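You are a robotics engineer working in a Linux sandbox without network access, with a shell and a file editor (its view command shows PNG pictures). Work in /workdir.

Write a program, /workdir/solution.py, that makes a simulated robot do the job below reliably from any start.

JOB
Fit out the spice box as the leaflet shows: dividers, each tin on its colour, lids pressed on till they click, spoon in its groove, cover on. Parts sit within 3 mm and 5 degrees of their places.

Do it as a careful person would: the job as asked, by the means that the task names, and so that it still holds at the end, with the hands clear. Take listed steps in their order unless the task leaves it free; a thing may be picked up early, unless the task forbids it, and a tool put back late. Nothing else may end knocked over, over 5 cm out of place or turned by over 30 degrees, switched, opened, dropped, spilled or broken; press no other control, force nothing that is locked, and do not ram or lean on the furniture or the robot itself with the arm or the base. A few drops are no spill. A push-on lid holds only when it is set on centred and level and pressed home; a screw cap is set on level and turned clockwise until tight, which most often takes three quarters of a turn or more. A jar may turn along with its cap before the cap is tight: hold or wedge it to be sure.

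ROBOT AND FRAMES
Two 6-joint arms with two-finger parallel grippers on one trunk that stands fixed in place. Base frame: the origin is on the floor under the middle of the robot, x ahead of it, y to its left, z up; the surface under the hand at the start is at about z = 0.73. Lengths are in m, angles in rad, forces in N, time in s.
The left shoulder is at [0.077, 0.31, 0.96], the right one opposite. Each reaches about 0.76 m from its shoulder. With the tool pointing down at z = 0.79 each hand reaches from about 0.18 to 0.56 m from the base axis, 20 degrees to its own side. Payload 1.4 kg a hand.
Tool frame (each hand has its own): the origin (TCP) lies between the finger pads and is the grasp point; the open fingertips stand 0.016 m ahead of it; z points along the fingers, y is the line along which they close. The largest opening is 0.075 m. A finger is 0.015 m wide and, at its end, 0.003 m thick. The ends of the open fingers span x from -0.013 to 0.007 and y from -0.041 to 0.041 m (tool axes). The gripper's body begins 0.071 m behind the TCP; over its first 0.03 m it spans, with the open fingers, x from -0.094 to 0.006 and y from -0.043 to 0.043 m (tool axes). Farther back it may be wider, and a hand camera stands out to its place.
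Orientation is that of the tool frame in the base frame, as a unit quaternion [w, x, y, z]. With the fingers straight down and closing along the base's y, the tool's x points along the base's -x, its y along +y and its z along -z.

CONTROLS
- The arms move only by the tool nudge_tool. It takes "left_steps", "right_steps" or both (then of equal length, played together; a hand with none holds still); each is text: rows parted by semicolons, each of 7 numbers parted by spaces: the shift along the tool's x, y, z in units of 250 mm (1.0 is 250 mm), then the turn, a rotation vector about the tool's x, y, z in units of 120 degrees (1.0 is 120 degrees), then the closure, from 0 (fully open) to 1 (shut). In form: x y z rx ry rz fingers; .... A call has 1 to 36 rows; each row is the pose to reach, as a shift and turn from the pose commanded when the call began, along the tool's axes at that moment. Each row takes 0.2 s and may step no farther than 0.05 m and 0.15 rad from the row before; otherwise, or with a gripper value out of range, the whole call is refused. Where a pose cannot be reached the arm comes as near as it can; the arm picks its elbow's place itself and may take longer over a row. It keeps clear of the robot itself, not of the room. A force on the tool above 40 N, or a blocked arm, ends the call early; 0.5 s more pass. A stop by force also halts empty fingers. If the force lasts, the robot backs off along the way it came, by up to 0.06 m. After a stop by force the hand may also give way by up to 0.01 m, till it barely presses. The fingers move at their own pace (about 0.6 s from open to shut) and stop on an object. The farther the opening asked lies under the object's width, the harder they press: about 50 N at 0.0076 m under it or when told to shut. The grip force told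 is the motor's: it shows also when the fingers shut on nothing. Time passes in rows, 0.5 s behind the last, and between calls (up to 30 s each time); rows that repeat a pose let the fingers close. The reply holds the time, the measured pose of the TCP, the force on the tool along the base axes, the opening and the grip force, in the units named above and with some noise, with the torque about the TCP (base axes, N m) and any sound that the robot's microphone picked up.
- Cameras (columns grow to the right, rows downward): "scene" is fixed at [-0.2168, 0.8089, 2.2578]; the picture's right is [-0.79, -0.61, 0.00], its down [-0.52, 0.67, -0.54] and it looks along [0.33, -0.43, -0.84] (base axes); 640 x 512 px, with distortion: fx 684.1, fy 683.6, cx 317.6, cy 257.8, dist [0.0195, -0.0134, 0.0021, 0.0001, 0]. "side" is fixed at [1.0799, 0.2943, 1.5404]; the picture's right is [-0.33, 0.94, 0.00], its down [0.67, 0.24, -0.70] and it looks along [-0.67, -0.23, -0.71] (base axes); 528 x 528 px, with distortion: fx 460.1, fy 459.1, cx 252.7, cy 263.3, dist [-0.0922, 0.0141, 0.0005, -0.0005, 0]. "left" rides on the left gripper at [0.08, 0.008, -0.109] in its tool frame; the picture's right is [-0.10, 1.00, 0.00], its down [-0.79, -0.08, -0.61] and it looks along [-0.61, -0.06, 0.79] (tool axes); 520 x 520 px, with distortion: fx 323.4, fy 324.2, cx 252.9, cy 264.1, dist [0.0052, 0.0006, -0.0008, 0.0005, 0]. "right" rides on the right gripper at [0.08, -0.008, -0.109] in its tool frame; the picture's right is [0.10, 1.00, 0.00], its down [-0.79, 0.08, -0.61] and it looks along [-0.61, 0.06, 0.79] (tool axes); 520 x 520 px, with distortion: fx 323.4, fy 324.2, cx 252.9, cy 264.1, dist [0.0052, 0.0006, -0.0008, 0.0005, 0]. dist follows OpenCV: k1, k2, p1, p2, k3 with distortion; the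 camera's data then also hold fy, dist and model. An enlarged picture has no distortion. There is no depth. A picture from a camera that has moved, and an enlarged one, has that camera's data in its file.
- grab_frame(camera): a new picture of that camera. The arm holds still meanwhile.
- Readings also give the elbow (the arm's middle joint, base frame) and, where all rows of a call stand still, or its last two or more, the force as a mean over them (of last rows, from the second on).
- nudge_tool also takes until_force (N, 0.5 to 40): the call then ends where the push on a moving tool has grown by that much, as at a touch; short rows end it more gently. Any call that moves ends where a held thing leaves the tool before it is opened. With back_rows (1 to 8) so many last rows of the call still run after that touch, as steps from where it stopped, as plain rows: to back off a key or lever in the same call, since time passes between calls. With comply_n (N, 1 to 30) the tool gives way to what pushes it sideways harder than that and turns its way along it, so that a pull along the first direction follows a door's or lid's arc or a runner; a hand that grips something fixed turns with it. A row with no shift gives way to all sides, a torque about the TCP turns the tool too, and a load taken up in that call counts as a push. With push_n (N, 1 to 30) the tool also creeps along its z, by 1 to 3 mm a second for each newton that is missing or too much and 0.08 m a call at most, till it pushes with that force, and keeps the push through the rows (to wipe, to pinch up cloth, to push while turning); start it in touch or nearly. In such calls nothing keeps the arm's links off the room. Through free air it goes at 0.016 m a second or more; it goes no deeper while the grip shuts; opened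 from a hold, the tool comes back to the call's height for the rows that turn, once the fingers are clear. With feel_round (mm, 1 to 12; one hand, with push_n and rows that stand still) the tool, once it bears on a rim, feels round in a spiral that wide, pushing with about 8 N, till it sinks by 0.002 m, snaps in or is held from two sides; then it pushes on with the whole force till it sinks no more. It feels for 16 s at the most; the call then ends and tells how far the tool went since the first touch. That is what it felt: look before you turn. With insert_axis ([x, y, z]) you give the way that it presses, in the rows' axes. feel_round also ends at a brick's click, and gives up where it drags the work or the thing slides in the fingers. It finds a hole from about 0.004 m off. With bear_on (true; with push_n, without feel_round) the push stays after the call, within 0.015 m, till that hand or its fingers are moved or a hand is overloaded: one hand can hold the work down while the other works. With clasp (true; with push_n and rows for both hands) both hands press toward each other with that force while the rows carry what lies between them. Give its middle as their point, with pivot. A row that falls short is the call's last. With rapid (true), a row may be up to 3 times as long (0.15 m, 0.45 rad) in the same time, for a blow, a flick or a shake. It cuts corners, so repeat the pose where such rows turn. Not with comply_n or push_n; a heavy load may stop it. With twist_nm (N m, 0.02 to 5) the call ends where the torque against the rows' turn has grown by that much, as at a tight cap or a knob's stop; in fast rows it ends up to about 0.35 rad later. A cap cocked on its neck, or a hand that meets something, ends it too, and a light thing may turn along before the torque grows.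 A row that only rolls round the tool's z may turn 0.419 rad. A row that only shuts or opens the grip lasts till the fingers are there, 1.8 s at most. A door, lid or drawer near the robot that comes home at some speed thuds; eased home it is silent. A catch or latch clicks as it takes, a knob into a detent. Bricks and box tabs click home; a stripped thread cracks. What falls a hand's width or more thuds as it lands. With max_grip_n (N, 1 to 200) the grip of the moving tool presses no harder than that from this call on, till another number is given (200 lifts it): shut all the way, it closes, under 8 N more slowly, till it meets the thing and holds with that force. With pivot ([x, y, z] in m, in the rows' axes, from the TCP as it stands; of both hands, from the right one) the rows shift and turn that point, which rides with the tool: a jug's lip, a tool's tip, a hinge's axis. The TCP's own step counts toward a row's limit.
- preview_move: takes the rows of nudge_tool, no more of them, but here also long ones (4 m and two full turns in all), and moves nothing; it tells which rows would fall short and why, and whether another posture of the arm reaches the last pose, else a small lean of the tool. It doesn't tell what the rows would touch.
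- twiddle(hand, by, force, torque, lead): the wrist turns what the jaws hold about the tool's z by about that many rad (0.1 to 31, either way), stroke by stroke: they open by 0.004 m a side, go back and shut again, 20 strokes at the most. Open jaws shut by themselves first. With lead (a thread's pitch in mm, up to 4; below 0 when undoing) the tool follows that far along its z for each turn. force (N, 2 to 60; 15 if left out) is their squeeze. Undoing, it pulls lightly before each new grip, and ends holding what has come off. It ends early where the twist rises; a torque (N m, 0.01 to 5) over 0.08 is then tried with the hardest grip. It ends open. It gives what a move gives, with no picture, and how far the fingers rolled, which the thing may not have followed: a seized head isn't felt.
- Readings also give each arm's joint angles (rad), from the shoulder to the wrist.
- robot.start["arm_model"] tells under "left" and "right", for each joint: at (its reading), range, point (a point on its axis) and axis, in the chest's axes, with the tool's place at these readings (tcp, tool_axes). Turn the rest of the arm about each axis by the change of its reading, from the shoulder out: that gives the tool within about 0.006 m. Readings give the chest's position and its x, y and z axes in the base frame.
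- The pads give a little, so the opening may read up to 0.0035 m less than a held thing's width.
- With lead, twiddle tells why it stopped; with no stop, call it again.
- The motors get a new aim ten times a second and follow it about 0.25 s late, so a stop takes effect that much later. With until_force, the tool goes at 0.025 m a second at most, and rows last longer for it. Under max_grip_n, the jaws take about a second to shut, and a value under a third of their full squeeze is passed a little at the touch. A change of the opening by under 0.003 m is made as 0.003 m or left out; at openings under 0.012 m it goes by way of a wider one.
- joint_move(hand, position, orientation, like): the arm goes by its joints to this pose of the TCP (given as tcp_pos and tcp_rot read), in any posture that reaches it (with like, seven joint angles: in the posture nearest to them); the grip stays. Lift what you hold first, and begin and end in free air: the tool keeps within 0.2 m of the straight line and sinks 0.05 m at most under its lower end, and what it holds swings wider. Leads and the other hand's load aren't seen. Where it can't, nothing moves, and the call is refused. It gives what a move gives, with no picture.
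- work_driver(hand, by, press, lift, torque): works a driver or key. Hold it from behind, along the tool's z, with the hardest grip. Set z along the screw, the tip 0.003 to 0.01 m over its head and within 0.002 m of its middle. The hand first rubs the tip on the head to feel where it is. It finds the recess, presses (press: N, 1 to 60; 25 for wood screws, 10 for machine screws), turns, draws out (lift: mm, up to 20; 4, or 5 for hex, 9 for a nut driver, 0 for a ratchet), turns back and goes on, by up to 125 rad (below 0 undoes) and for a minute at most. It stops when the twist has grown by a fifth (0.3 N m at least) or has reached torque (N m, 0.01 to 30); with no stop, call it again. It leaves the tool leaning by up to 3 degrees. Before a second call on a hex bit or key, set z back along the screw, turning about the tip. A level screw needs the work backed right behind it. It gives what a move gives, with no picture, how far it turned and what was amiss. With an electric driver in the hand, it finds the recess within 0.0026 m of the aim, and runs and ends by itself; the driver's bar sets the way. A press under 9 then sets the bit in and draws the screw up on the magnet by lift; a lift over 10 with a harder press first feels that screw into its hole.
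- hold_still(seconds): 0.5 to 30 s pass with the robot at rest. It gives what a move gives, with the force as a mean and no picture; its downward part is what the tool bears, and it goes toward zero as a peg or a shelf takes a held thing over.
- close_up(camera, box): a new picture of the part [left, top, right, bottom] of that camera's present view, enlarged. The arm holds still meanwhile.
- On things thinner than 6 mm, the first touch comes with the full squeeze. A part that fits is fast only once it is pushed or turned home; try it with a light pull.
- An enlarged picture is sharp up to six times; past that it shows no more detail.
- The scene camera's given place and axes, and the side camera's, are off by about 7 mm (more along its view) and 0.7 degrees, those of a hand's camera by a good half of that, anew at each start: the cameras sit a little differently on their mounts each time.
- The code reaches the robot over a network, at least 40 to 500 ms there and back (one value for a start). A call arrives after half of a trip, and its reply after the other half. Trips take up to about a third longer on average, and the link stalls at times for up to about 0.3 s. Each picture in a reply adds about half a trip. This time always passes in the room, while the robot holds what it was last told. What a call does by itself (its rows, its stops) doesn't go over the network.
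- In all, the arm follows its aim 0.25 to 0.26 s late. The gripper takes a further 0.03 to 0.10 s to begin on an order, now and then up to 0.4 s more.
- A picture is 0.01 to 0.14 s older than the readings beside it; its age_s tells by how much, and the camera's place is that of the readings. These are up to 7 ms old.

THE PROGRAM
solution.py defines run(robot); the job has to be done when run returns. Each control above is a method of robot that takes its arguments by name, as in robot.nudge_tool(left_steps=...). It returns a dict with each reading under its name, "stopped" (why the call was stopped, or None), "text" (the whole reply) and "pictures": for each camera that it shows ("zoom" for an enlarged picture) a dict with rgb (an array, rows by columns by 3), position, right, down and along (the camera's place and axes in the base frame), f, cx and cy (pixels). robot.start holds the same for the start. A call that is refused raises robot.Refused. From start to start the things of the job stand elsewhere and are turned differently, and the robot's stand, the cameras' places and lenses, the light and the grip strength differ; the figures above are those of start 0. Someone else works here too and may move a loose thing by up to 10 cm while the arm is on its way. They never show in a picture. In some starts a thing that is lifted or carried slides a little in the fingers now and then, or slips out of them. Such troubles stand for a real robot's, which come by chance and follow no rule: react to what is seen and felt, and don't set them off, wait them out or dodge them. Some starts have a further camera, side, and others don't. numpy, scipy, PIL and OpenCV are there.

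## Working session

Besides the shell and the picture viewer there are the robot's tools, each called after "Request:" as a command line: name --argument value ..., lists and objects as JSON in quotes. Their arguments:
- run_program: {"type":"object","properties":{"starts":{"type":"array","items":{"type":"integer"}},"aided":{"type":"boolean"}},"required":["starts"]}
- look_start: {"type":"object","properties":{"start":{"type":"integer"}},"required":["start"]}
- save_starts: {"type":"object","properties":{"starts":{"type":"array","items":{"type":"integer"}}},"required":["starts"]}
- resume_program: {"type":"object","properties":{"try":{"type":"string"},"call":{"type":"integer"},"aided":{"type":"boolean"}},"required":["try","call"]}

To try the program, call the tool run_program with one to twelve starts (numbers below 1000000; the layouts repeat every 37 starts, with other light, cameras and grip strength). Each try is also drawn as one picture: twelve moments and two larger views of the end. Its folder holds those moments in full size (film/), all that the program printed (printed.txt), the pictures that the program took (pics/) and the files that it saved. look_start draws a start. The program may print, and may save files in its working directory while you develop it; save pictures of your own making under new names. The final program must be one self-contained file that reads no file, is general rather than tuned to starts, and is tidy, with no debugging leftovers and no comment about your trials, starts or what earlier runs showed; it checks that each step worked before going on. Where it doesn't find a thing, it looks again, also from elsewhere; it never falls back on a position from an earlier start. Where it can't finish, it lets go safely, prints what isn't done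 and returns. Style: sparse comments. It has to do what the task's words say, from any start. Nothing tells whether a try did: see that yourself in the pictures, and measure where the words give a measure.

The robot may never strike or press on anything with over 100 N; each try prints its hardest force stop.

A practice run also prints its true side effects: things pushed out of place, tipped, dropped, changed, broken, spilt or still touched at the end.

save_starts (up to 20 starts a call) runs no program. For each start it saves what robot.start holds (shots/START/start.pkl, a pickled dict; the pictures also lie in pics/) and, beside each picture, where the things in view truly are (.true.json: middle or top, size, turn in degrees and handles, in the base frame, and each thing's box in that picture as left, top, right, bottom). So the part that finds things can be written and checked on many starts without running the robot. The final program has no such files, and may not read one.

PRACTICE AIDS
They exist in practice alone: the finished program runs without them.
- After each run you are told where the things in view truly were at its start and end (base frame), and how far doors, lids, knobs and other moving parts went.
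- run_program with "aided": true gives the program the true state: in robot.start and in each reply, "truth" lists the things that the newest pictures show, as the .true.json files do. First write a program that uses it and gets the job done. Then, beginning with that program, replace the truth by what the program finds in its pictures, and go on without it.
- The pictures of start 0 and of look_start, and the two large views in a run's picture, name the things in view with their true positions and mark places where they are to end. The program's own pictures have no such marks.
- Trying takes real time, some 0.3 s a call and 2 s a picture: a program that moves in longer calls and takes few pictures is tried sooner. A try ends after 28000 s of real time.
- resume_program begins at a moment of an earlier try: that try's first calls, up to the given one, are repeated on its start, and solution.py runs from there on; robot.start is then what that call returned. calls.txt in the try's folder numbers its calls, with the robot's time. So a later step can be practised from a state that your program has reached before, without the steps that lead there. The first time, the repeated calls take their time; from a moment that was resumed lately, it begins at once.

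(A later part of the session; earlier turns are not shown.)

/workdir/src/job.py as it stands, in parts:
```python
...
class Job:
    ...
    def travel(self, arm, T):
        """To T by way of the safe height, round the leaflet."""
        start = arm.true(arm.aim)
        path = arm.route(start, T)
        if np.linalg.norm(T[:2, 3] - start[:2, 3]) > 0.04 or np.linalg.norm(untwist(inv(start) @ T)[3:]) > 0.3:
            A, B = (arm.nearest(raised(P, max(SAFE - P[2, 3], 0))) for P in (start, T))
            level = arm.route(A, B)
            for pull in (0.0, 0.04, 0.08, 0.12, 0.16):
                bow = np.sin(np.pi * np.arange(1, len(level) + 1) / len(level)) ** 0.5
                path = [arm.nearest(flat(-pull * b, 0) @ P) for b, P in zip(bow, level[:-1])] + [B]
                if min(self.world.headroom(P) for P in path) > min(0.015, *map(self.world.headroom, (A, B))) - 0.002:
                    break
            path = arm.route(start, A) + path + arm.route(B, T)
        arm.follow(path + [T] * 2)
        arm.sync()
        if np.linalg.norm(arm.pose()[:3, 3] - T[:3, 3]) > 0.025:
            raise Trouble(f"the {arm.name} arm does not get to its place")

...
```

```bash
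cd /workdir && cat src/fit.py src/tones.py src/shapes.py src/find.py
```

```text
from core import *  #dev

ANY, SKIP = np.zeros(3), np.full(3, np.nan)
LIGHTER = unit([1, 1, 1])
WARMER = unit([0.55, 0.2, -0.75])


class Shape:
    """A thing's edges and solids in its own frame.

    An edge has a face on its left and one on its right, and an expected change of log colour:
    `rim` from the thing to what lies behind it, `crease` from the left face to the right one.
    """

    def __init__(self):
        self.rows = np.zeros((0, 7, 3))
        self.walls, self.blocks, self.drums = [], [], []
        self.trust = 1.0

    def add(self, *columns):
        self.rows = np.concatenate([self.rows, np.stack(np.broadcast_arrays(*columns, self.trust), 1)])

    def line(self, a, b, left=UP, right=UP, rim=SKIP, crease=SKIP, step=0.004):
        a, b = np.asarray(a, float), np.asarray(b, float)
        n = max(2, round(np.linalg.norm(b - a) / step))
        self.add(a + np.outer((np.arange(n) + 0.5) / n, b - a), unit(b - a), left, right, rim, crease)

    def outline(self, corners, z, rim=SKIP, crease=SKIP, face="top", step=0.004):
        """A level polygon, anticlockwise: a solid's top or foot, a hole's mouth, or paint."""
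        for a, b in zip(corners, np.roll(corners, -1, 0)):
            a, b = np.r_[a, z], np.r_[b, z]
            self.line(a, b, *self.faces(face, unit(np.cross(b - a, UP))), rim, crease, step)

    def ring(self, r, z, rim=SKIP, crease=SKIP, face="top", at=(0, 0), n=48):
        a = np.linspace(0, 2 * np.pi, n, endpoint=False)
        out = np.column_stack([np.cos(a), np.sin(a), 0 * a])
        self.add(np.r_[at, z] + r * out, np.cross(UP, out), *self.faces(face, out), rim, crease)

    @staticmethod
    def faces(face, out):
        slope = 0.8 * out + 0.6 * UP
        return {"top": (UP, out), "foot": (out, -UP), "mouth": (-out, UP), "paint": (UP, UP), "band": (out, out),
                "above slope": (UP, slope), "below slope": (slope, out)}[face]

    def block(self, low, high):
        self.blocks.append((low, high))

    def edges(self, eye):
        """Points, tangents, expected contrasts and weights of the edges that face the eye."""
        P, D, left, right, rim, crease, trust = self.rows.transpose(1, 0, 2)
        look = unit(eye - P)
        a, b = np.sum(left * look, 1, keepdims=True), np.sum(right * look, 1, keepdims=True)
        want = np.where((a > 0) & (b > 0), crease, np.where(a > 0, rim, -rim))
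        ok = (np.maximum(a, b)[:, 0] > 0.12) & ~np.isnan(want[:, 0])
        parts = [(P[ok], D[ok], want[ok], trust[ok, 0])]
        for r, z0, z1, rim in self.walls:
            far = np.hypot(*eye[:2])
            for side in (1, -1) if far > 1.5 * r else ():
                a = np.arctan2(eye[1], eye[0]) + side * np.arccos(r / far)
                P = np.array([[r * np.cos(a), r * np.sin(a), z] for z in np.arange(z0, z1, 0.0015)])
                parts.append((P, np.tile(side * UP, (len(P), 1)), np.tile(rim, (len(P), 1)), np.ones(len(P))))
        return [np.concatenate(c) for c in zip(*parts)]

    def hides(self, eye, P, grow=0.0):
        """Which of the points P lie behind one of the solids."""
        d = P - eye
        d = np.where(np.abs(d) < 1e-9, 1e-9, d)
        end = 1 - 0.0003 / np.linalg.norm(d, axis=1)
        hidden = np.zeros(len(P), bool)
        for low, high in self.blocks:
            t0, t1 = (np.subtract(low, grow) - eye) / d, (np.add(high, grow) - eye) / d
            hidden |= np.maximum(np.minimum(t0, t1).max(1), 0) < np.minimum(np.maximum(t0, t1).min(1), end)
        for r, z0, z1 in self.drums:
            a, b = np.sum(d[:, :2] ** 2, 1), d[:, :2] @ eye[:2]
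            root = np.sqrt(np.maximum(b * b - a * (eye[:2] @ eye[:2] - (r + grow) ** 2), 0))
            t0, t1 = (z0 - grow - eye[2]) / d[:, 2], (z1 + grow - eye[2]) / d[:, 2]
            enter = np.maximum((-b - root) / a, np.minimum(t0, t1))
            hidden |= np.maximum(enter, 0) < np.minimum(np.minimum((-b + root) / a, np.maximum(t0, t1)), end)
        return hidden

    def distance(self, P):
        """How far each of the points P lies outside the solids."""
        gaps = [np.maximum(low - P, P - high) for low, high in self.blocks]
        gaps += [np.column_stack([np.hypot(P[:, 0], P[:, 1]) - r, np.maximum(z0 - P[:, 2], P[:, 2] - z1)])
                 for r, z0, z1 in self.drums]
        return np.min([np.linalg.norm(np.maximum(g, 0), axis=1) + np.minimum(g.max(1), 0) for g in gaps], 0)


class Group:
    """Shapes that keep their poses to each other."""

    def __init__(self, parts):
        self.parts = parts

    def edges(self, eye):
        found = []
        for shape, T in self.parts:
            P, D, want, trust = shape.edges(apply(inv(T), eye))
            found.append((apply(T, P), D @ T[:3, :3].T, want, trust))
        return [np.concatenate(c) for c in zip(*found)]

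    def hides(self, eye, P, grow=0.0):
        return np.any([shape.hides(apply(inv(T), eye), apply(inv(T), P), grow) for shape, T in self.parts], 0)


class Trace:
    """A shape's visible edges in one view, with the picture's contrast across each of them."""

    def __init__(self, view, shape, T, others, reach):
        self.view = view
        eye = apply(inv(T), view.T[:3, 3])
        P, D, want, trust = shape.edges(eye)
        W = apply(T, P)
        ok = (apply(inv(view.T), W)[:, 2] > 0.02) & view.clear(view.project(W)) & ~shape.hides(eye, P, -0.0001)
        for other, pose in others:
            ok[ok] = ~other.hides(apply(inv(pose), view.T[:3, 3]), apply(inv(pose), W[ok]), 0.001)
        along = view.project(apply(T, P + 1e-4 * D)) - view.project(W)
        scale = view.f[0] / np.linalg.norm(P - eye, axis=1)
        ok &= np.linalg.norm(along, axis=1) > 2e-5 * scale
        self.P, self.trust, self.scale, want, along = P[ok], trust[ok], scale[ok], want[ok], unit(along[ok])
        self.uv, self.normal = view.project(W[ok]), np.column_stack([-along[:, 1], along[:, 0]])
        if not ok.any():
            return
        self.span = int(np.clip(reach * np.median(self.scale), 3, 70))
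        self.steps = np.arange(-self.span, self.span + 1.0)
        at = self.uv[:, None] + self.normal[:, None] * np.arange(-self.span - 2, self.span + 3)[:, None]
        strip = sum(view.sample(at + k * along[:, None]) for k in (-1.5, -0.5, 0.5, 1.5)) / 4
        self.slope = strip[:, 2:] - strip[:, :-2]
        logs = np.log(strip + 12)
        change = logs[:, 3:-1] - logs[:, 1:-3]
        score = np.where(want.any(1)[:, None], np.einsum("nsc,nc->ns", change, want), np.linalg.norm(change, axis=2))
        self.score = np.maximum(score, 0) * view.clear(at[:, 2:-2])

    def jacobian(self, T):
        """How each edge moves across itself, in pixels, with a twist of the thing."""
        C = inv(self.view.T) @ T
        X, n = apply(C, self.P), self.normal * self.view.f
        g = np.column_stack([n, -np.sum(n * X[:, :2], 1) / X[:, 2]]) / X[:, 2:] @ C[:3, :3]
        return np.hstack([g, np.cross(self.P, g)])

    def match(self, faint):
        s, i = self.score, np.arange(len(self.P))
        peak = (s >= np.roll(s, 1, 1)) & (s >= np.roll(s, -1, 1)) & (s > faint)
        best = np.argmax(peak * s ** 0.5 * np.exp(-1.5 * (self.steps / self.span) ** 2), 1)
        self.found = peak[i, best] & (np.abs(self.steps[best]) < self.span)
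        line = np.einsum("nsc,nc->ns", self.slope, unit(self.slope[i, best + 1]))
        a, b, c = line[i, best], line[i, best + 1], line[i, best + 2]
        fine = np.clip(0.5 * (c - a) / np.maximum(2 * b - a - c, 1e-3), -0.8, 0.8)
        self.seen = self.uv + self.normal * (self.steps[best] + fine)[:, None]
        self.weight = self.found * self.trust * np.minimum(s[i, best] / (3 * faint), 1)

    def miss(self, T):
        return np.sum((self.seen - self.view.project(apply(T, self.P))) * self.normal, 1)


class Fit:
    """The pose T that lays a shape's edges on those in the views, near a guess.

    The guess's spread `sigma` and the range to `search` are twists of the frame `about`, given in the shape's.
    """

    def __init__(self, views, shape, guess, sigma, others=(), search=None, reach=(0.003, 0.0015, 0.001), faint=0.05,
                 about=np.eye(4)):
        R = about[:3, :3]
        self.basis = np.block([[R, np.cross(about[:3, 3], R.T).T], [0 * R, R]])
        self.T, self.support, self.count, self.info = guess, 0.0, 0, np.zeros((6, 6))
        self.look = lambda r: [t for t in (Trace(v, shape, self.T, others, r) for v in views) if len(t.P)]
        if search is not None:
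            self.search(np.asarray(search, float))
        prior = np.linalg.inv(self.basis * np.square(sigma) @ self.basis.T)
        for r in reach:
            self.traces = self.look(r)
            if not self.traces:
                self.support = self.count = 0
                return
            for t in self.traces:
                t.match(faint)
            weight = np.concatenate([t.weight for t in self.traces])
            span = np.concatenate([np.full(len(t.P), t.span) for t in self.traces])
            J = np.vstack([t.jacobian(self.T) for t in self.traces])
            for soft in (0.4, 0.3, 0.2, 0.15, 0.15):
                miss = np.concatenate([t.miss(self.T) for t in self.traces])
                w = weight / (1 + (miss / (soft * span)) ** 2) ** 2
                self.info = (J.T * w) @ J
                pull = (J.T * w) @ miss - prior @ untwist(inv(guess) @ self.T)
                self.T = self.T @ twist(np.linalg.solve(self.info + prior, pull))
        self.good = (weight > 0) & (np.abs(miss) < np.maximum(0.3 * span, 0.9))
        self.support, self.count = self.good.mean(), int(self.good.sum())
        self.spread = np.sqrt(np.diag(np.linalg.inv(self.info + prior)))

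    def search(self, half):
        """Move to the best pose on a grid of this half width in each of the six freedoms."""
        traces = self.look(0.001)
        if not traces:
            return
        lever = np.r_[1, 1, 1, np.full(3, max(np.linalg.norm(t.P, axis=1).max() for t in traces))]
        used = np.count_nonzero(half)
        cell = max((np.prod(2 * (half * lever)[half > 0]) / 6000) ** (1 / used), 0.0005)
        axes = [np.linspace(-h, h, 1 + 2 * int(np.ceil(h * k / cell))) for h, k in zip(half, lever)]
        grid = np.stack(np.meshgrid(*axes), -1).reshape(-1, 6).astype(np.float32)
        total = np.zeros(len(grid))
        for t in self.look(np.linalg.norm(half * lever) + 0.001):
            score = (t.score / (t.score + 0.2)).astype(np.float32)
            wide = int(cell * np.median(t.scale) / 2)
            score = cv2.dilate(score, np.ones((1, 2 * wide + 1), np.uint8))
            score = np.pad(score, ((0, 0), (1, 1)))
            J = (t.jacobian(self.T) @ self.basis).astype(np.float32)
            for i in range(len(J)):
                total += score[i, np.clip(grid @ J[i] + t.span + 1.5, 0, 2 * t.span + 2).astype(int)]
        best = np.argmax(total * (1 - 0.03 * np.sum((grid / np.maximum(half, 1e-9)) ** 2, 1)))
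        self.T = self.T @ twist(self.basis @ grid[best])
from core import *  #dev

# Log colour of each material: red less green, blue less green, green less the table's; then their spreads.
MATERIALS = {
    "table": (0.16, -0.29, 0.0, 0.06, 0.09, 0.6),
    "red": (0.9, -0.1, -0.9, 0.28, 0.15, 0.6),
    "yellow": (0.19, -1.15, -0.1, 0.12, 0.35, 0.7),
    "green": (-0.55, -0.53, -0.3, 0.3, 0.2, 0.6),
    "blue": (-0.33, 0.45, -0.55, 0.25, 0.25, 0.6),
    "purple": (0.35, 0.52, -0.75, 0.18, 0.28, 0.6),
    "black": (0.02, -0.01, -1.0, 0.09, 0.12, 0.5),
    "felt": (0.9, 0.2, -1.1, 0.3, 0.15, 0.6),
    "brown": (0.36, -0.17, -0.75, 0.15, 0.1, 0.45),
    "steel": (-0.02, 0.0, 0.05, 0.08, 0.1, 0.5),
    "paper": (0.01, -0.03, 0.1, 0.07, 0.1, 0.5),
    "knob": (0.0, 0.0, -0.85, 0.1, 0.12, 0.3),
    "brass": (0.18, -0.75, 0.0, 0.15, 0.25, 0.7),
    "cinnamon": (0.45, -0.26, -0.68, 0.08, 0.08, 0.35),
    "ginger": (0.18, -0.38, -0.08, 0.05, 0.06, 0.35),
    "seeds": (-0.05, -0.5, -0.18, 0.09, 0.09, 0.45),
    "pepper": (0.05, -0.02, -1.12, 0.06, 0.07, 0.35),
    "cloves": (0.21, -0.07, -1.05, 0.06, 0.07, 0.35),
}
FILLINGS = {"red": "cinnamon", "yellow": "ginger", "green": "seeds", "blue": "seeds", "black": "pepper",
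            "purple": "cloves"}


def tones(view):
    """Log colours with the camera's cast and exposure taken out, judged by the table's wood."""
    logs = np.log(cv2.GaussianBlur(view.img, (0, 0), 0.7) + 10)
    out = np.dstack([logs[..., 0] - logs[..., 1], logs[..., 2] - logs[..., 1], logs[..., 1]])
    some = out[::4, ::4][(view.blocked[::4, ::4] == 0) & (view.img[::4, ::4].max(2) < 250)]
    some, wood = some[some[:, 2] > np.log(70)], np.array([0.16, -0.29, np.log(140)])
    found = wood
    for radius in (0.2, 0.12, 0.1):
        near = some[np.linalg.norm(some[:, :2] - found[:2], axis=1) < radius]
        found = np.median(near, 0) if len(near) > 150 else found
    return (out - found + [*wood[:2], 0]).astype(np.float32)


def likeness(view, material):
    if view.maps is None:
        view.maps = {"tones": tones(view)}
    if material == "bare" and material not in view.maps:
        light = cv2.GaussianBlur(view.maps["tones"][..., 2], (0, 0), 1.2)
        edges = cv2.dilate(np.abs(light - cv2.GaussianBlur(light, (0, 0), 3)), np.ones((5, 5), np.uint8))
        view.maps[material] = likeness(view, "table") / (1 + (edges / 0.05) ** 4)
    if material not in view.maps:
        m = np.array(MATERIALS[material], np.float32)
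        d = np.sum(((view.maps["tones"] - m[:3]) / m[3:]) ** 2, 2)
        view.maps[material] = 1 / (1 + (d / 2) ** 3)
    return view.maps[material]
from fit import *  #dev
from tones import *  #dev
import functools  #dev

TABLE = 0.73
FLOOR = 0.01
NECK = 0.035
SPOTS = {"red": (0.06, 0.03), "yellow": (0.0, 0.03), "green": (-0.06, 0.03),
         "blue": (0.06, -0.03), "black": (0.0, -0.03), "purple": (-0.06, -0.03)}
FINGER = np.array([[6.3, 23.5, -52.4], [5.5, 7.7, -12.4], [5.4, 2.9, 15.2], [4.4, 0.5, 15.7],
                   [-6.1, 0.5, 15.7], [-18.9, 0.45, 1.25], [-54, 2.7, -38.6]]) / 1000


def finger_shape(opening):
    s = Shape()
    for side in (1, -1):
        V = ((FINGER + [0, opening / 2, 0]) * [1, side, 1])[::side]
        for a, b in zip(V, V[1:]):
            s.line(a, b, [1, 0, 0], [1, 0, 0], crease=LIGHTER, step=0.0012 if max(a[2], b[2]) > 0.01 else 0.003)
    return s


def gripper_parts(opening):
    """Convex sets of points, in the tool's frame, that hold the fingers and the gripper's body."""
    parts = [np.array([[x, y, z] for x in (-0.09, 0.006) for y in (-0.05, 0.05) for z in (-0.069, -0.11)])]
    for side in (1, -1):
        V = np.vstack([FINGER, [[0.007, 0.002, -0.07], [0.007, 0.025, -0.07], [-0.07, 0.025, -0.07],
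                                [-0.07, 0.002, -0.07], [0.0055, 0, -0.0124], [-0.031, 0, -0.0124]]])
        V = (V + [0, opening / 2, 0]) * [1, side, 1]
        parts += [V[V[:, 2] > -0.013], V[V[:, 2] < -0.012]]
    return parts


@functools.cache
def hand_points(opening):
    """Points on the hand in the tool's frame, and how much room each one wants."""
    z = np.r_[15.7, 13:-12:-3, -16:-71:-9] / 1000
    back = np.interp(-z, -FINGER[4:, 2], FINGER[4:, 0])
    thick = np.interp(-z, -FINGER[2::-1, 2], FINGER[2::-1, 1])
    finger = np.array([[0.0055 + (b - 0.0055) * s, opening / 2 + t * k, h]
                       for h, b, t in zip(z, back, thick) for s in np.linspace(0, 1, 5) for k in (0, 1)])
    body = np.vstack([lattice((-0.094, -0.045, -0.2), (0.006, 0.045, -0.071), 0.022),
                      lattice((0.03, -0.03, -0.15), (0.1, 0.03, -0.1), 0.022)])
    P = np.vstack([finger, finger * [1, -1, 1], body])
    return P, np.clip(-0.1 * P[:, 2], 0, 0.01)


def lattice(low, high, step):
    axes = [np.linspace(a, b, int((b - a) / step + 1.5)) for a, b in zip(low, high)]
    return np.stack(np.meshgrid(*axes), -1).reshape(-1, len(axes))


def oblong(x0, x1, y0, y1):
    return np.array([[x0, y0], [x1, y0], [x1, y1], [x0, y1]])


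def contrast(inside, outside):
    """The direction of the change in log colour from one material to another."""
    a, b, light = np.subtract(MATERIALS[outside][:3], MATERIALS[inside][:3])
    return unit([light + a, light, light + b])


def box_shape():
    """The box, from the middle of its six spots on its floor."""
    s = Shape()
    s.trust = 3
    for colour, at in SPOTS.items():
        s.ring(0.0227, 0, crease=contrast(colour, "table"), face="paint", at=at, n=28)
    s.trust = 1
    s.outline(oblong(-0.0878, 0.0878, -0.0578, 0.0578), 0, crease=-LIGHTER, face="paint")
    s.trust = 0.3
    s.outline(oblong(-0.0877, 0.0877, -0.0578, 0.0578), 0.028, rim=LIGHTER, crease=LIGHTER, face="mouth")
    s.outline(oblong(-0.0621, 0.0621, -0.0943, -0.064), 0.028, rim=ANY, crease=LIGHTER, face="mouth")
    lip, shoulder = oblong(-0.0932, 0.0932, -0.0998, 0.0632), oblong(-0.0994, 0.0994, -0.106, 0.0694)
    s.outline(lip, 0.027, crease=-LIGHTER)
    s.trust = 0.6
    s.outline(lip, 0.0278, rim=LIGHTER, face="above slope")
    s.outline(shoulder, 0.02, rim=LIGHTER, crease=-LIGHTER, face="below slope")
    for x0, x1, y0, y1, z in [(-93, -88, -99.5, 63, 27.5), (88, 93, -99.5, 63, 27.5),
                              (-93, 93, 58, 63, 27.5), (-93, 93, -64, -58, 27.5),
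                              (-93, 93, -99.5, -94.5, 27.5), (-99, -93, -106, 69, 20),
                              (93, 99, -106, 69, 20), (-99, 99, 63, 69, 20),
                              (-99, 99, -106, -94.5, 20), (-99, 99, -106, 69, 0)]:
        s.block(np.array([x0, y0, -10]) / 1000, np.array([x1, y1, z]) / 1000)
    return s


def tin_shape(colour):
    s = Shape()
    label = LIGHTER if colour == "black" else contrast(colour, "table")
    s.ring(0.02367, 0.0075, crease=label, face="band", n=36)
    s.ring(0.02367, 0.0315, crease=-label, face="band", n=36)
    s.walls.append((0.02367, 0.008, 0.03, label))
    s.ring(0.0212, 0.042, crease=LIGHTER, rim=-LIGHTER, face="mouth")
    s.ring(0.02236, 0.042, rim=ANY, crease=ANY)
    s.drums += [(0.022, 0, 0.0417), (0.0234, 0, 0.0345)]
    return s


def lid_shape():
    s = Shape()
    s.ring(0.02456, 0.0085, rim=WARMER, crease=-LIGHTER, n=80)
    s.ring(0.00715, 0.0233, rim=LIGHTER, n=24)
    s.ring(0.006, 0.0085, rim=LIGHTER, face="foot", n=16)
    s.walls.append((0.00715, 0.018, 0.023, LIGHTER))
    s.drums += [(0.0056, 0.008, 0.017), (0.007, 0.017, 0.023), (0.0245, 0, 0.0082)]
    return s


def divider_shape(half, notches=()):
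    """A divider, from the middle of its lower edge."""
    s = Shape()
    ends = [-half, *(x + dx for x in notches for dx in (-0.003, 0.003)), half]
    for x0, x1 in zip(ends[::2], ends[1::2]):
        s.outline(oblong(x0 + 0.0002, x1 - 0.0002, -0.0024, 0.0024), 0.0258, rim=ANY, crease=-LIGHTER, step=0.0015)
    s.outline(oblong(-half, half, -0.0024, 0.0024), 0.0002, rim=ANY, face="foot", step=0.003)
    s.block((-half + 0.0005, -0.0021, 0.0005), (half - 0.0005, 0.0021, 0.0255))
    return s


def rack_shape():
    s = Shape()
    s.outline(oblong(-0.054, 0.054, -0.0475, 0.0475), 0.006, rim=contrast("brown", "table"))
    for x0, x1 in ((-0.0475, -0.0365), (0.0365, 0.0475)):
        for y0, y1 in ((-0.0475, -0.0375), (-0.0305, -0.0035), (0.0035, 0.0305), (0.0375, 0.0475)):
            s.outline(oblong(x0, x1, y0, y1), 0.016, crease=-LIGHTER, rim=ANY)
            s.block((x0 + 0.001, y0 + 0.001, 0), (x1 - 0.001, y1 - 0.001, 0.015))
    s.block((-0.053, -0.0465, 0), (0.053, 0.0465, 0.005))
    return s


def spoon_shape():
    """The spoon, from the middle of its length, with its bowl toward +x."""
    s = Shape()
    handle = [[0.023, 0.00237, 0.0034], [-0.0538, 0.00424, 0.0025], [-0.0538, -0.00424, 0.0025], [0.023, -0.00237, 0.0034]]
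    for a, b in zip(handle, handle[1:]):
        s.line(a, b, crease=WARMER, step=0.002)
    a = np.linspace(-2.8, 2.8, 36)
    s.add(np.column_stack([0.0383 + 0.0152 * np.cos(a), 0.01055 * np.sin(a), 0.0062 + 0 * a]),
          unit(np.column_stack([-0.0152 * np.sin(a), 0.01055 * np.cos(a), 0 * a])), UP, UP, SKIP, WARMER)
    s.block((-0.054, -0.004, 0), (0.023, 0.004, 0.002))
    s.block((0.025, -0.009, 0), (0.052, 0.009, 0.003))
    return s


def cover_shape():
    s = Shape()
    s.outline(oblong(-0.0995, 0.0995, -0.08775, 0.08775), 0.051, rim=LIGHTER, crease=-LIGHTER)
    s.outline(oblong(-0.0995, 0.0995, -0.08775, 0.08775), 0, rim=LIGHTER, face="foot")
    gold = contrast("brass", "brown")
    s.outline(oblong(-0.0875, 0.0875, -0.0765, 0.0765), 0.051, crease=gold, face="paint")
    s.outline(oblong(-0.0852, 0.0852, -0.0742, 0.0742), 0.051, crease=-gold, face="paint")
    s.ring(0.014, 0.052, crease=gold, face="paint", n=24)
    s.ring(0.0112, 0.074, rim=ANY, n=24)
    s.drums += [(0.007, 0.05, 0.066), (0.011, 0.066, 0.0735)]
    s.block((-0.099, -0.087, 0), (0.099, 0.087, 0.0505))
    return s


def leaflet_shape():
    """The leaning leaflet and its stand as steps, from the middle of its lower edge."""
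    s = Shape()
    for z in np.arange(0, 0.26, 0.02):
        s.block((0.577 * z, -0.215, 0), (0.25, 0.215, z + 0.02))
    return s
from shapes import *  #dev

AREA = (0.12, 0.86, -0.52, 0.62)


def patch(x0, x1, y0, y1, step):
    return lattice((x0, y0), (x1, y1), step)


def disc(r1, step, r0=0.0):
    P = patch(-r1, r1, -r1, r1, step)
    return P[(np.hypot(*P.T) <= r1 * 1.01) & (np.hypot(*P.T) >= r0)]


class Plan:
    """Views laid onto level planes and averaged, where patterns of materials can be sought."""

    def __init__(self, views, area=AREA, cell=0.004, edge=0.15):
        self.views, self.cell, self.edge = views, cell, int(edge / cell) + 1
        xs, ys = (np.arange(a - self.edge * cell, b + self.edge * cell, cell) for a, b in (area[:2], area[2:]))
        self.xy = np.stack(np.meshgrid(xs, ys, indexing="ij"), -1)
        self.planes, self.layers = {}, {}

    def layer(self, material, z):
        """How like the material things look at height z; at (z, r), on the near side of an upright drum."""
        if z not in self.planes:
            height, radius = z if isinstance(z, tuple) else (z, 0)
            P = np.dstack([self.xy, np.full(self.xy.shape[:2], TABLE + height)])
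            self.planes[z] = []
            for view in self.views:
                level = unit(view.T[:3, 3] - P) * [1, 1, 0]
                X = apply(inv(view.T), P + radius * unit(level))
                uv = view.pixels(X).astype(np.float32)
                weight = view.clear(uv) * (X[..., 2] > 0.03) * np.clip(0.4 / np.linalg.norm(X, axis=2), 0, 1) ** 2
                if radius:
                    weight *= np.clip(3 * np.linalg.norm(level, axis=2) - 0.6, 0, 1)
                self.planes[z].append((view, uv, weight.astype(np.float32)))
        if (material, z) not in self.layers:
            total = sum(w * cv2.remap(likeness(v, material), uv, None, cv2.INTER_LINEAR) for v, uv, w in self.planes[z])
            self.layers[material, z] = (total + 0.015) / (sum(w for _, _, w in self.planes[z]) + 0.05)
        return self.layers[material, z]

    def scores(self, pattern, yaw=0.0):
        b, (n, m) = self.edge, self.xy.shape[:2]
        score = np.ones((n - 2 * b, m - 2 * b), np.float32)
        for material, z, points, weight in pattern:
            layer, total = self.layer(material, z), np.zeros_like(score)
            for i, j in np.rint(points @ rot(UP * yaw)[:2, :2].T / self.cell).astype(int):
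                total += layer[b + i:n - b + i, b + j:m - b + j]
            score *= (total / len(points) * 0.95 + 0.05) ** weight
        return score

    def bare(self):
        """The places where the table shows nothing but its wood."""
        return self.xy[self.layer("bare", 0.0) > 0.55]

    def seek(self, pattern, yaws=(0.0,), count=1, apart=0.04, taken=None):
        """The best places for a pattern, as (score, x, y, yaw); taken(xy) tells which are ruled out."""
        stack = np.array([self.scores(pattern, yaw) for yaw in yaws])
        best, turn, found = stack.max(0), stack.argmax(0), []
        xy = self.xy[self.edge:-self.edge, self.edge:-self.edge]
        if taken:
            best[taken(xy.reshape(-1, 2)).reshape(best.shape)] = -9
        for _ in range(count):
            at = np.unravel_index(np.argmax(best), best.shape)
            found.append((float(best[at]), *xy[at], yaws[turn[at]]))
            best[np.linalg.norm(xy - xy[at], axis=2) < apart] = -9
        return found


def bars(half, ys, step=0.008):
    return np.vstack([patch(-half, half, y, y, step) for y in ys])


def border(x, y, step):
    return np.vstack([bars(x, (-y, y), step), bars(y, (-x, x), step)[:, ::-1]])


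BOX_PATTERN = ([(colour, FLOOR, disc(0.014, 0.014) + at, 0.08) for colour, at in SPOTS.items()]
               + [("felt", 0.028, bars(0.05, (-0.085, -0.073), 0.012), 0.25),
                  ("brown", 0.034, border(0.093, 0.0815, 0.015) - [0, 0.0185], 0.27)])
FRAME_PATTERN = [("felt", 0.028, bars(0.05, (-0.085, -0.073), 0.012), 0.35),
                 ("brown", 0.034, border(0.093, 0.0815, 0.015) - [0, 0.0185], 0.4),
                 ("table", 0.03, border(0.125, 0.113, 0.03) - [0, 0.0185], 0.25)]
LID_PATTERN = [("steel", 0.008, disc(0.02, 0.004, 0.014), 0.5), ("knob", 0.018, disc(0.004, 0.004), 0.3),
               ("table", 0.008, disc(0.04, 0.008, 0.033), 0.2)]
RACK_PATTERN = [("brown", 0.008, bars(0.048, [-0.017]), 0.25), ("brown", 0.008, bars(0.048, [0.017]), 0.25),
                ("table", 0.028, bars(0.048, (-0.034, 0, 0.034)), 0.2), ("table", 0.008, border(0.072, 0.068, 0.016), 0.3)]
COVER_PATTERN = [("brown", 0.051, border(0.094, 0.082, 0.024), 0.4), ("brass", 0.064, disc(0.006, 0.004), 0.3),
                 ("table", 0.051, border(0.108, 0.098, 0.024), 0.3)]
SPOON_PATTERN = [("steel", 0.008, patch(-0.048, 0.02, 0, 0, 0.004), 0.3), ("steel", 0.008, disc(0.007, 0.004) + [0.038, 0], 0.3),
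                 ("table", 0.008, patch(-0.048, 0.016, 0.014, 0.014, 0.008), 0.2),
                 ("table", 0.008, patch(-0.048, 0.016, -0.014, -0.014, 0.008), 0.2)]
LEAFLET_PATTERN = [("paper", 0.012, patch(0.007, 0.007, -0.2, 0.2, 0.016), 0.3),
                   ("paper", 0.05, np.array([[0.029, y] for y in (-0.195, -0.17, -0.03, 0.025, 0.17, 0.195)]), 0.3),
                   ("table", 0.0, patch(-0.008, -0.008, -0.2, 0.2, 0.016), 0.2),
                   ("table", 0.012, np.array([[x, y] for x in (0, 0.016) for y in (-0.23, 0.23)]), 0.2)]


def tin_pattern(colour):
    return [(FILLINGS[colour], 0.035, disc(0.012, 0.004), 0.4), (colour, (0.019, 0.0237), disc(0.004, 0.004), 0.4),
            ("table", 0.035, disc(0.048, 0.008, 0.04), 0.2)]
```

```bash
cd /workdir && cat devkit.py pipeline.py solution.py dry.py py lg.py
```

```text
import sys; sys.path.insert(0,'/workdir'); sys.path.insert(0,'/workdir/src')
import pickle, time
class Rec:
    """logs every call"""
    def __init__(s,robot):
        s._r=robot; s.base=0; s.start=robot.start; s.Refused=robot.Refused
        s.log=[('start',{},{k:v for k,v in robot.start.items() if k!='pictures'},0)]; s.t0=time.time()
    def __getattr__(s,name):
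        def f(**k):
            r=getattr(s._r,name)(**k)
            s.log.append((name,k,{a:b for a,b in r.items() if a!='pictures'},time.time()-s.t0)); return r
        return f
    def count(s): return len(s.log)-1+s.base
    def save(s): pickle.dump(s.log,open('log.pkl','wb'))
import os, glob, traceback, numpy as np
np.set_printoptions(precision=1,suppress=True,linewidth=170)
def key(r): return '_'.join('%.4f'%v for v in [r['t']/100,*r['left_tcp_pos'],*r['right_tcp_pos']])
def checkpoint(job,name):
    """pickle the job with the number of calls made so far"""
    R=job.link.robot
    if R.log[-1][0] in('grab_frame','close_up'): job.link.call('hold_still',seconds=.5)
    job.debug=None
    if job.trip is not None: job.trip.views=None
    job.__dict__.pop('after',None)
    for a in job.arms:
        if a.lens is not None: a.lens=__import__('copy').copy(a.lens); a.lens.rgb=a.lens.img=a.lens.maps=a.lens.blocked=None
    job.link.robot=None; last=job.link.last; job.link.last={k:v for k,v in last.items() if k not in('pictures','truth')}
    n=len(R.log)-1+R.base; os.makedirs('/workdir/ck',exist_ok=True)
    pickle.dump((job,n,name),open(f'/workdir/ck/{key(last)}.pkl','wb')); job.link.robot=R; job.link.last=last
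    print(f'{name}@{n}',end=' ',flush=True)
def restore(R):
    if R.start['t']==0: return None
    vec=lambda k:np.array(k.split('_'),float); me=vec(key(R.start))
    f=min(glob.glob('/workdir/ck/*.pkl'),key=lambda f:np.linalg.norm(vec(os.path.basename(f)[:-4])-me)); print('restored, off by %.4f'%np.linalg.norm(vec(os.path.basename(f)[:-4])-me))
    job,R.base,name=pickle.load(open(f,'rb')); job.link.robot=R; job.link.last=R.start; job.stage=name; return job
def mm(d): return ' '.join(f'{v:.1f}' for v in np.r_[np.asarray(d[:3])*1e3,np.degrees(d[3:])])
def harness(f):
    def run(robot):
        R=Rec(robot)
        try: f(R)
        except Exception: print('\n'.join(traceback.format_exc().splitlines()[-7:]))
        finally: R.save()
    return run
def refresh(J):
    """take shapes, grasps and the like from the current code"""
    import job
    class S: start=J.start0; Refused=Exception
    N=job.Job(S())
    for a,b in zip(J.world.things,N.world.things):
        for k,v in b.__dict__.items():
            if k not in('T','done','riders','last','tin','fast','tries') and not (a.kind=='lid' and k in('seat','name')) or k not in a.__dict__: a.__dict__[k]=v
    for a,b in [(J,N),(J.link,N.link),(J.world,N.world),*zip(J.arms,N.arms)]:
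        for k,v in b.__dict__.items(): a.__dict__.setdefault(k,v)
    for a in J.arms:
        if a.lens is None: a.look()
def begin(R):
    import job
    J=restore(R)
    if J is None:
        J=job.Job(R); J.start0={k:v for k,v in R.start.items() if k not in('pictures','truth')}; J.survey(); checkpoint(J,'S')
    else: refresh(J)
    job.Job.after=lambda s,t: t.done and checkpoint(s,t.kind[0]+str(s.world.parts.index(t)))
    return J

def note(*words): print(*words,file=open('notes.txt','a'))
def snap(job,fits):
    import cv2
    from core import apply
    ims={}
    for f in fits:
        k=0
        for t in getattr(f,'traces',[]):
            im=ims.setdefault(id(t.view),np.ascontiguousarray((255*(t.view.img[:,:,::-1]/255)**.75).astype(np.uint8)))
            g=f.good[k:k+len(t.P)] if f.count else np.zeros(len(t.P),bool); k+=len(t.P)
            uv=t.view.project(apply(f.T,t.P)) if f is fits[-1] else t.uv
            for (u,v),ok in zip(np.rint(uv).astype(int),g):
                if 0<=v<im.shape[0] and 0<=u<im.shape[1]: im[v,u]=((0,255,0) if ok else (255,0,255)) if f is fits[-1] else ((255,255,0) if ok else (0,0,255))
    if ims: cv2.imwrite('d%04d.png'%job.link.robot.count(),np.hstack([cv2.resize(i,(520,520)) for i in ims.values()]))
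import sys; sys.path.insert(0,'/workdir')
from devkit import *
from job import *
@harness
def run(R):
    J=begin(R)
    J.work()
    for a in J.arms: J.park(a)
    print('ALL DONE')
import sys; sys.path.insert(0,'/workdir')
from devkit import *
from job import *
@harness
def run(R):
    J=begin(R)
    J.work()
    for a in J.arms: J.park(a)
    print('ALL DONE')
"""dry run of solution.py on a recorded survey, with a perfect arm and perfect fits: finds plain bugs"""
import sys; sys.path.insert(0,'/workdir')
from off import *; import devkit, job, fit, things, runpy, os, time
def make(run):
    A,V,T,B,G=loadcal(run); log=pickle.load(open(run+'/log.pkl','rb')); s=Stub(); s.start=log[0][2]; J=Job(s); W=J.world
    for a in J.arms: a.errors,a.mount=A[a.name].errors,A[a.name].mount
    vs=[v for v in V if v.n==0 or v.opening<.01]+[v for v in V if v.n and v.opening>.07][::2]
    W.box.put(B); W.find_room(vs); P=Plan(vs); J.bare=P.bare()
    for t in [W.cover,W.rack,*sorted(W.tins,key=lambda t:'black' in t.name),*W.lids,W.spoon]: W.locate(t,P)
    J.start0=s.start; J.link.robot=None; return J
def dry(J):
    P=loadpic('/workdir/runs/012_start0/pics/018_left.png')
    class Fake:
        Refused=KeyboardInterrupt; start=dict(J.link.last); last=dict(J.link.last,stopped=None,text=''); width=0
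        def put(s,h,T):
            q=np.zeros(7); q[JOINTS]=[a for a in J.arms if a.name==h][0].chain.joints(T)
            s.last=dict(s.last,**{h+'_tcp_pos':list(T[:3,3]),h+'_tcp_rot':to_quat(T[:3,:3]),h+'_joint angles':list(q)})
        def nudge_tool(s,**k):
            for h in('left','right'):
                if h+'_steps' in k:
                    r=np.array(k[h+'_steps'].split(';')[-1].split(),float); s.put(h,frame(s.last[h+'_tcp_pos'],from_quat(s.last[h+'_tcp_rot']))@twist(r[:6]*ROW))
                    s.last[h+'_opening']=max(.075*(1-r[6]),Fake.width); s.last["heard"]="snap"
            return s.last
        def hold_still(s,**k): return s.last
        def preview_move(s,**k): return {'text':'every row is in reach'}
        def joint_move(s,hand,position,orientation,like): s.put(hand,frame(position,from_quat(orientation))); return s.last
        def grab_frame(s,camera,**k):
            T=frame(s.last[camera+'_tcp_pos'],from_quat(s.last[camera+'_tcp_rot']))@MOUNT[camera]
            p=dict(P,position=T[:3,3],right=T[:3,0],down=T[:3,1],along=T[:3,2]); return {'pictures':{camera:p,'zoom':p}}
        close_up=grab_frame
    pick=Job.pick
    def p2(s,trip): Fake.width=trip.grasp.width-.001; return pick(s,trip)
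    def fake(s,views,shape,guess,sigma,*a,**k): assert len(sigma)==6; s.T,s.support,s.count,s.spread,s.info=guess,1.,100,np.full(6,1e-4),np.eye(6)*1e8
    def beg(R): J.link.robot=R; devkit.refresh(J); Job.after=lambda *a:None; return J
    init=Fit.__init__; Job.pick=p2; Fit.__init__=fake; devkit.checkpoint=lambda *a:None; devkit.begin=beg
    job.snap=lambda *a:None; os.chdir('/workdir/tmp'); open('notes.txt','w'); t0=time.time(); runpy.run_path('/workdir/solution.py')['run'](Fake())
    print(' '.join(l.split()[0][:3]+':'+(lambda w:w[0][0].upper()+w[1][0]+w[5])(l[max(l.find(' left '),l.find(' right ')):].split()) for l in open('notes.txt') if ' cost ' in l),'%.0fs'%(time.time()-t0))
    Job.pick=pick; Fit.__init__=init
if __name__=='__main__':
    for n in sys.argv[1:] or ['0']:
        f=f'/workdir/tmp/dry{n}.pkl'
        if not os.path.exists(f): pickle.dump(make([r for r in RUNS if r.endswith('start'+n)][0]),open(f,'wb'))
        print(n,end=' '); dry(pickle.load(open(f,'rb')))
#!/bin/bash
cd /workdir; PYTHONPATH=$PYTHONPATH:/workdir:/workdir/src exec python "$@"
"""lg.py run from to : calls of a run, numbered as in notes"""
import sys,pickle,re
run,a,b=sys.argv[1],int(sys.argv[2]),int(sys.argv[3])
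import glob; d=glob.glob(f'/workdir/runs/{run}*')[0]
L=pickle.load(open(d+'/log.pkl','rb')); tot=len([l for l in open(d+'/calls.txt') if l[0].isdigit()]); base=int(open(d+'/calls.txt').read().split('\n')[-2].split()[0])-(len(L)-1)
for i,(name,k,r,t) in enumerate(L):
    if a<=i+base<=b and 't' in r and name not in('grab_frame','close_up'):
        h='right' if 'right_steps' in k or k.get('hand')=='right' else 'left'
        extra=[l for l in r.get('text','').split('\n') if not re.match(r'(t:|left_|right_|chest|left joints|right joints|truth)',l)]
        print(i+base,name[:5],h[0],len(k.get(h+'_steps','').split(';')),r['t'],r[h+'_tcp_pos'],r[h+'_wrist_force'],r[h+'_opening'],[round(v,2) for v in r[h+'_joint angles']] if len(sys.argv)>4 else '',*extra)
```

```bash
cd /workdir && sed -i 's/bow = np.sin(np.pi \* np.arange(1, len(level) + 1) \/ len(level)) \*\* 0.5/bow = np.sin(np.pi * np.arange(1, len(level)) \/ len(level)) ** 0.5/' src/job.py && grep -n "bow" src/job.py && ./py dry.py 0
```

```text
115:                bow = np.sin(np.pi * np.arange(1, len(level)) / len(level)) ** 0.5
116:                path = [arm.nearest(flat(-pull * b, 0) @ P) for b, P in zip(bow, level[:-1])] + [B]
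0 ALL DONE
lon:Lf0 sho:Lf15 sho:Lf15 red:Rr5 red:Lf25 yel:Lf20 gre:Lf20 blu:Lf15 bla:Rr5 bla:Lf10 pur:Rr5 pur:Lf10 lid:Rf30 lid:Lf30 lid:Lf15 lid:Rr25 lid:Lf0 lid:Rr5 lid:Lf25 lid:Rr35 lid:Lf-10 spo:Lf0 cov:Lf0 45s
```

Request:
run_program --starts '[0,3,8,12]' --aided true

```text
start 0: the program ran to its end; ended at 1811 s after 974 calls; force stops 6, the hardest at 43 N; side effects: spice spoon is still touched; picture: runs/032_start0/film.png
truly, at the start (base frame, m): spice box middle [0.515, 0.132, 0.749], turned -97.0 degrees; long divider middle [0.387, 0.411, 0.749], turned -75.0 degrees; short divider middle [0.355, 0.402, 0.749], turned -75.0 degrees; short divider middle [0.322, 0.393, 0.749], turned -75.0 degrees; cardamom tin middle [0.441, -0.033, 0.751], turned -157.0 degrees; ginger tin middle [0.277, -0.081, 0.751], turned -19.0 degrees; cinnamon tin middle [0.477, -0.176, 0.751], turned -102.0 degrees; cloves tin middle [0.352, -0.193, 0.751], turned 137.0 degrees; pepper tin middle [0.421, -0.284, 0.751], turned -115.0 degrees; fennel tin middle [0.362, -0.037, 0.751], turned 23.0 degrees; steel spice spoon middle [0.339, 0.245, 0.733], turned 124.0 degrees; spice box cover middle [0.528, 0.37, 0.768], turned -88.0 degrees; tin lid middle [0.555, -0.028, 0.742], turned 154.0 degrees; tin lid middle [0.39, -0.114, 0.742], turned -167.0 degrees; tin lid middle [0.335, -0.327, 0.742], turned -169.0 degrees; tin lid middle [0.687, -0.237, 0.742], turned -78.0 degrees
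truly, at the end (base frame, m): spice box middle [0.515, 0.132, 0.749], turned -97.0 degrees; long divider middle [0.533, 0.13, 0.753], turned -97.0 degrees; short divider middle [0.529, 0.099, 0.753], turned 173.0 degrees; short divider middle [0.537, 0.159, 0.753], turned 173.0 degrees; cardamom tin middle [0.569, 0.185, 0.761], turned -158.0 degrees; ginger tin middle [0.563, 0.126, 0.761], turned 3.0 degrees; cinnamon tin middle [0.556, 0.067, 0.761], turned -79.0 degrees; cloves tin middle [0.515, 0.192, 0.761], turned 162.0 degrees; pepper tin middle [0.502, 0.135, 0.761], turned -30.0 degrees; fennel tin middle [0.494, 0.076, 0.761], turned 17.0 degrees; steel spice spoon middle [0.455, 0.139, 0.828], turned -97.0 degrees; spice box cover middle [0.527, 0.37, 0.768], turned -88.0 degrees; tin lid middle [0.569, 0.185, 0.787], turned 177.0 degrees; tin lid middle [0.515, 0.192, 0.787], turned -126.0 degrees; tin lid middle [0.494, 0.076, 0.787], turned -101.0 degrees; tin lid middle [0.563, 0.126, 0.787], turned 94.0 degrees
S@40 d0@67 d1@96 d2@136 t3@182 t4@223 t5@254 t6@296 t7@342 t8@379 l9@438 t8@467 l10@527 l11@597 l12@667 l13@754 l14@800                         ~~~~~~~~~^^^^^^^^^^^^^^^^^^^^^^^^^^^^^^^^^^^^^
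  File "/workdir/src/find.py", line 59, in seek
    stack = np.array([self.scores(pattern, yaw) for yaw in yaws])
                      ~~~~~~~~~~~^^^^^^^^^^^^^^
  File "/workdir/src/find.py", line 49, in scores
    total += layer[b + i:n - b + i, b + j:m - b + j]
ValueError: operands could not be broadcast together with shapes (71,70) (71,0) (71,70)

start 3: the program ran to its end; ended at 1518 s after 865 calls; force stops 2, the hardest at 42 N; side effects: spice box is still touched; spice spoon is still touched; picture: runs/032_start3/film.png
truly, at the start (base frame, m): spice box middle [0.477, 0.09, 0.749], turned -90.0 degrees; long divider middle [0.389, 0.352, 0.749], turned -81.0 degrees; short divider middle [0.356, 0.347, 0.749], turned -81.0 degrees; short divider middle [0.322, 0.342, 0.749], turned -81.0 degrees; cardamom tin middle [0.448, -0.384, 0.751], turned -5.0 degrees; ginger tin middle [0.326, -0.01, 0.751], turned -125.0 degrees; cinnamon tin middle [0.435, -0.19, 0.751], turned 177.0 degrees; cloves tin middle [0.312, -0.254, 0.751], turned -123.0 degrees; pepper tin middle [0.381, -0.107, 0.751], turned -37.0 degrees; fennel tin middle [0.463, -0.259, 0.751], turned 92.0 degrees; steel spice spoon middle [0.486, -0.057, 0.733], turned 163.0 degrees; spice box cover middle [0.551, 0.431, 0.768], turned -178.0 degrees; tin lid middle [0.338, -0.38, 0.742], turned -9.0 degrees; tin lid middle [0.54, -0.2, 0.742], turned -116.0 degrees; tin lid middle [0.532, -0.352, 0.742], turned -12.0 degrees; tin lid middle [0.599, -0.091, 0.742], turned -86.0 degrees
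truly, at the end (base frame, m): spice box middle [0.477, 0.09, 0.749], turned -90.0 degrees; long divider middle [0.495, 0.09, 0.753], turned 90.0 degrees; short divider middle [0.495, 0.06, 0.753], turned 180.0 degrees; short divider middle [0.495, 0.12, 0.753], turned -180.0 degrees; cardamom tin middle [0.523, 0.15, 0.761], turned 128.0 degrees; ginger tin middle [0.524, 0.088, 0.761], turned -111.0 degrees; cinnamon tin middle [0.525, 0.031, 0.761], turned -154.0 degrees; cloves tin middle [0.465, 0.15, 0.761], turned -92.0 degrees; pepper tin middle [0.464, 0.089, 0.761], turned -9.0 degrees; fennel tin middle [0.466, 0.029, 0.761], turned 136.0 degrees; steel spice spoon middle [0.42, 0.094, 0.764], turned -92.0 degrees; spice box cover middle [0.551, 0.431, 0.768], turned -178.0 degrees; tin lid middle [0.466, 0.029, 0.787], turned -84.0 degrees; tin lid middle [0.525, 0.031, 0.787], turned -103.0 degrees; tin lid middle [0.464, 0.089, 0.787], turned 33.0 degrees; tin lid middle [0.524, 0.088, 0.787], turned 80.0 degrees
S@40 d0@67 d1@101 d2@133 t3@161 t4@205 t5@259 t6@284 t7@317 t8@362 t7@375 l9@424 t4@451 l10@501 l11@541 l12@598 l13@697 l14@743          ~^^^
  File "solution.py", line 7, in run
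    J.work()
    ~~~~~~^^
  File "/workdir/src/job.py", line 537, in work
    raise Trouble(f"the {thing.name} could not be put in its place")
arm.Trouble: the spoon could not be put in its place

start 8: the program ran to its end; ended at 344 s after 198 calls; force stops 2, the hardest at 40 N; side effects: spice cinnamon is still touched; picture: runs/032_start8/film.png
truly, at the start (base frame, m): spice box middle [0.571, 0.105, 0.749], turned -88.0 degrees; long divider middle [0.462, 0.37, 0.749], turned -90.0 degrees; short divider middle [0.428, 0.371, 0.749], turned -90.0 degrees; short divider middle [0.394, 0.371, 0.749], turned -90.0 degrees; cardamom tin middle [0.385, -0.329, 0.751], turned -69.0 degrees; ginger tin middle [0.342, -0.25, 0.751], turned -82.0 degrees; cinnamon tin middle [0.672, -0.352, 0.751], turned 140.0 degrees; cloves tin middle [0.58, -0.33, 0.751], turned 118.0 degrees; pepper tin middle [0.406, -0.169, 0.751], turned -166.0 degrees; fennel tin middle [0.736, -0.208, 0.751], turned 28.0 degrees; steel spice spoon middle [0.397, 0.163, 0.74], turned -84.0 degrees; spice box cover middle [0.617, 0.421, 0.768], turned -172.0 degrees; tin lid middle [0.554, -0.089, 0.742], turned -77.0 degrees; tin lid middle [0.521, -0.19, 0.742], turned 25.0 degrees; tin lid middle [0.49, -0.279, 0.742], turned -78.0 degrees; tin lid middle [0.631, -0.114, 0.742], turned -96.0 degrees
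truly, at the end (base frame, m): spice box middle [0.571, 0.103, 0.749], turned -90.0 degrees; long divider middle [0.589, 0.103, 0.753], turned -90.0 degrees; short divider middle [0.589, 0.073, 0.753], turned 180.0 degrees; short divider middle [0.589, 0.133, 0.753], turned -180.0 degrees; cardamom tin middle [0.385, -0.329, 0.751], turned -69.0 degrees; ginger tin middle [0.342, -0.25, 0.751], turned -82.0 degrees; cinnamon tin middle [0.617, 0.041, 0.778], turned 171.0 degrees; cloves tin middle [0.58, -0.33, 0.751], turned 118.0 degrees; pepper tin middle [0.406, -0.169, 0.751], turned -166.0 degrees; fennel tin middle [0.736, -0.208, 0.751], turned 28.0 degrees; spice box cover middle [0.617, 0.421, 0.768], turned -172.0 degrees; tin lid middle [0.554, -0.089, 0.742], turned -77.0 degrees; tin lid middle [0.521, -0.19, 0.742], turned 25.0 degrees; tin lid middle [0.49, -0.279, 0.742], turned -78.0 degrees; tin lid middle [0.631, -0.114, 0.742], turned -96.0 degrees; tin lid middle [0.609, -0.215, 0.742], turned 110.0 degrees
S@40 d0@76 d1@105 d2@182     ~~~~~~~~~^^^^^^^^^^^^^^^^^^^^^^^^^^^^^^^^^^^^^^^^^^^^^^^^^^^^^^^^^^^^^^^^^^
  File "/workdir/src/arm.py", line 194, in slide
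    self.send(self.line(np.asarray(shift, float), step))
    ~~~~~~~~~^^^^^^^^^^^^^^^^^^^^^^^^^^^^^^^^^^^^^^^^^^^
  File "/workdir/src/arm.py", line 151, in send
    raise Trouble(reply["stopped"])
arm.Trouble: stopped in row 4 (right hand): the force on the tool passed its limit at 40 N (the readings are from after the stop); the commanded pose is now the measured one

start 12: the program ran to its end; ended at 1233 s after 661 calls; force stops 0; side effects: none; picture: runs/032_start12/film.png
truly, at the start (base frame, m): spice box middle [0.423, 0.184, 0.749], turned -173.0 degrees; long divider middle [0.32, 0.418, 0.749], turned -99.0 degrees; short divider middle [0.286, 0.423, 0.749], turned -99.0 degrees; short divider middle [0.252, 0.428, 0.749], turned -99.0 degrees; cardamom tin middle [0.29, -0.125, 0.751], turned -85.0 degrees; ginger tin middle [0.312, 0.032, 0.751], turned 149.0 degrees; cinnamon tin middle [0.213, -0.226, 0.751], turned 172.0 degrees; cloves tin middle [0.309, -0.205, 0.751], turned 27.0 degrees; pepper tin middle [0.477, -0.04, 0.751], turned -110.0 degrees; fennel tin middle [0.363, -0.343, 0.751], turned 114.0 degrees; steel spice spoon middle [0.204, 0.093, 0.733], turned -72.0 degrees; spice box cover middle [0.482, 0.477, 0.768], turned -8.0 degrees; tin lid middle [0.312, -0.053, 0.742], turned -88.0 degrees; tin lid middle [0.43, -0.122, 0.742], turned -102.0 degrees; tin lid middle [0.471, -0.237, 0.742], turned 115.0 degrees; tin lid middle [0.563, -0.142, 0.742], turned -73.0 degrees
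truly, at the end (base frame, m): spice box middle [0.422, 0.184, 0.749], turned -173.0 degrees; long divider middle [0.425, 0.166, 0.753], turned -173.0 degrees; short divider middle [0.395, 0.162, 0.753], turned 97.0 degrees; short divider middle [0.455, 0.17, 0.753], turned 97.0 degrees; cardamom tin middle [0.49, 0.145, 0.761], turned -59.0 degrees; ginger tin middle [0.427, 0.136, 0.761], turned 141.0 degrees; cinnamon tin middle [0.369, 0.128, 0.761], turned 122.0 degrees; cloves tin middle [0.481, 0.205, 0.761], turned 66.0 degrees; pepper tin middle [0.422, 0.196, 0.761], turned 125.0 degrees; fennel tin middle [0.359, 0.188, 0.761], turned 170.0 degrees; steel spice spoon middle [0.204, 0.093, 0.733], turned -72.0 degrees; spice box cover middle [0.482, 0.477, 0.768], turned -8.0 degrees; tin lid middle [0.422, 0.196, 0.787], turned -50.0 degrees; tin lid middle [0.49, 0.145, 0.787], turned -79.0 degrees; tin lid middle [0.369, 0.128, 0.787], turned 153.0 degrees; tin lid middle [0.427, 0.136, 0.787], turned -51.0 degrees
S@40 d0@76 d1@105 d2@137 t3@166 t4@193 t5@238 t6@277 t7@336 t8@384 l9@447 l10@488 l11@529 l12@563 l13@628 l14@661          ~^^^
  File "solution.py", line 7, in run
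    J.work()
    ~~~~~~^^
  File "/workdir/src/job.py", line 537, in work
    raise Trouble(f"the {thing.name} could not be put in its place")
arm.Trouble: the spoon could not be put in its place
```

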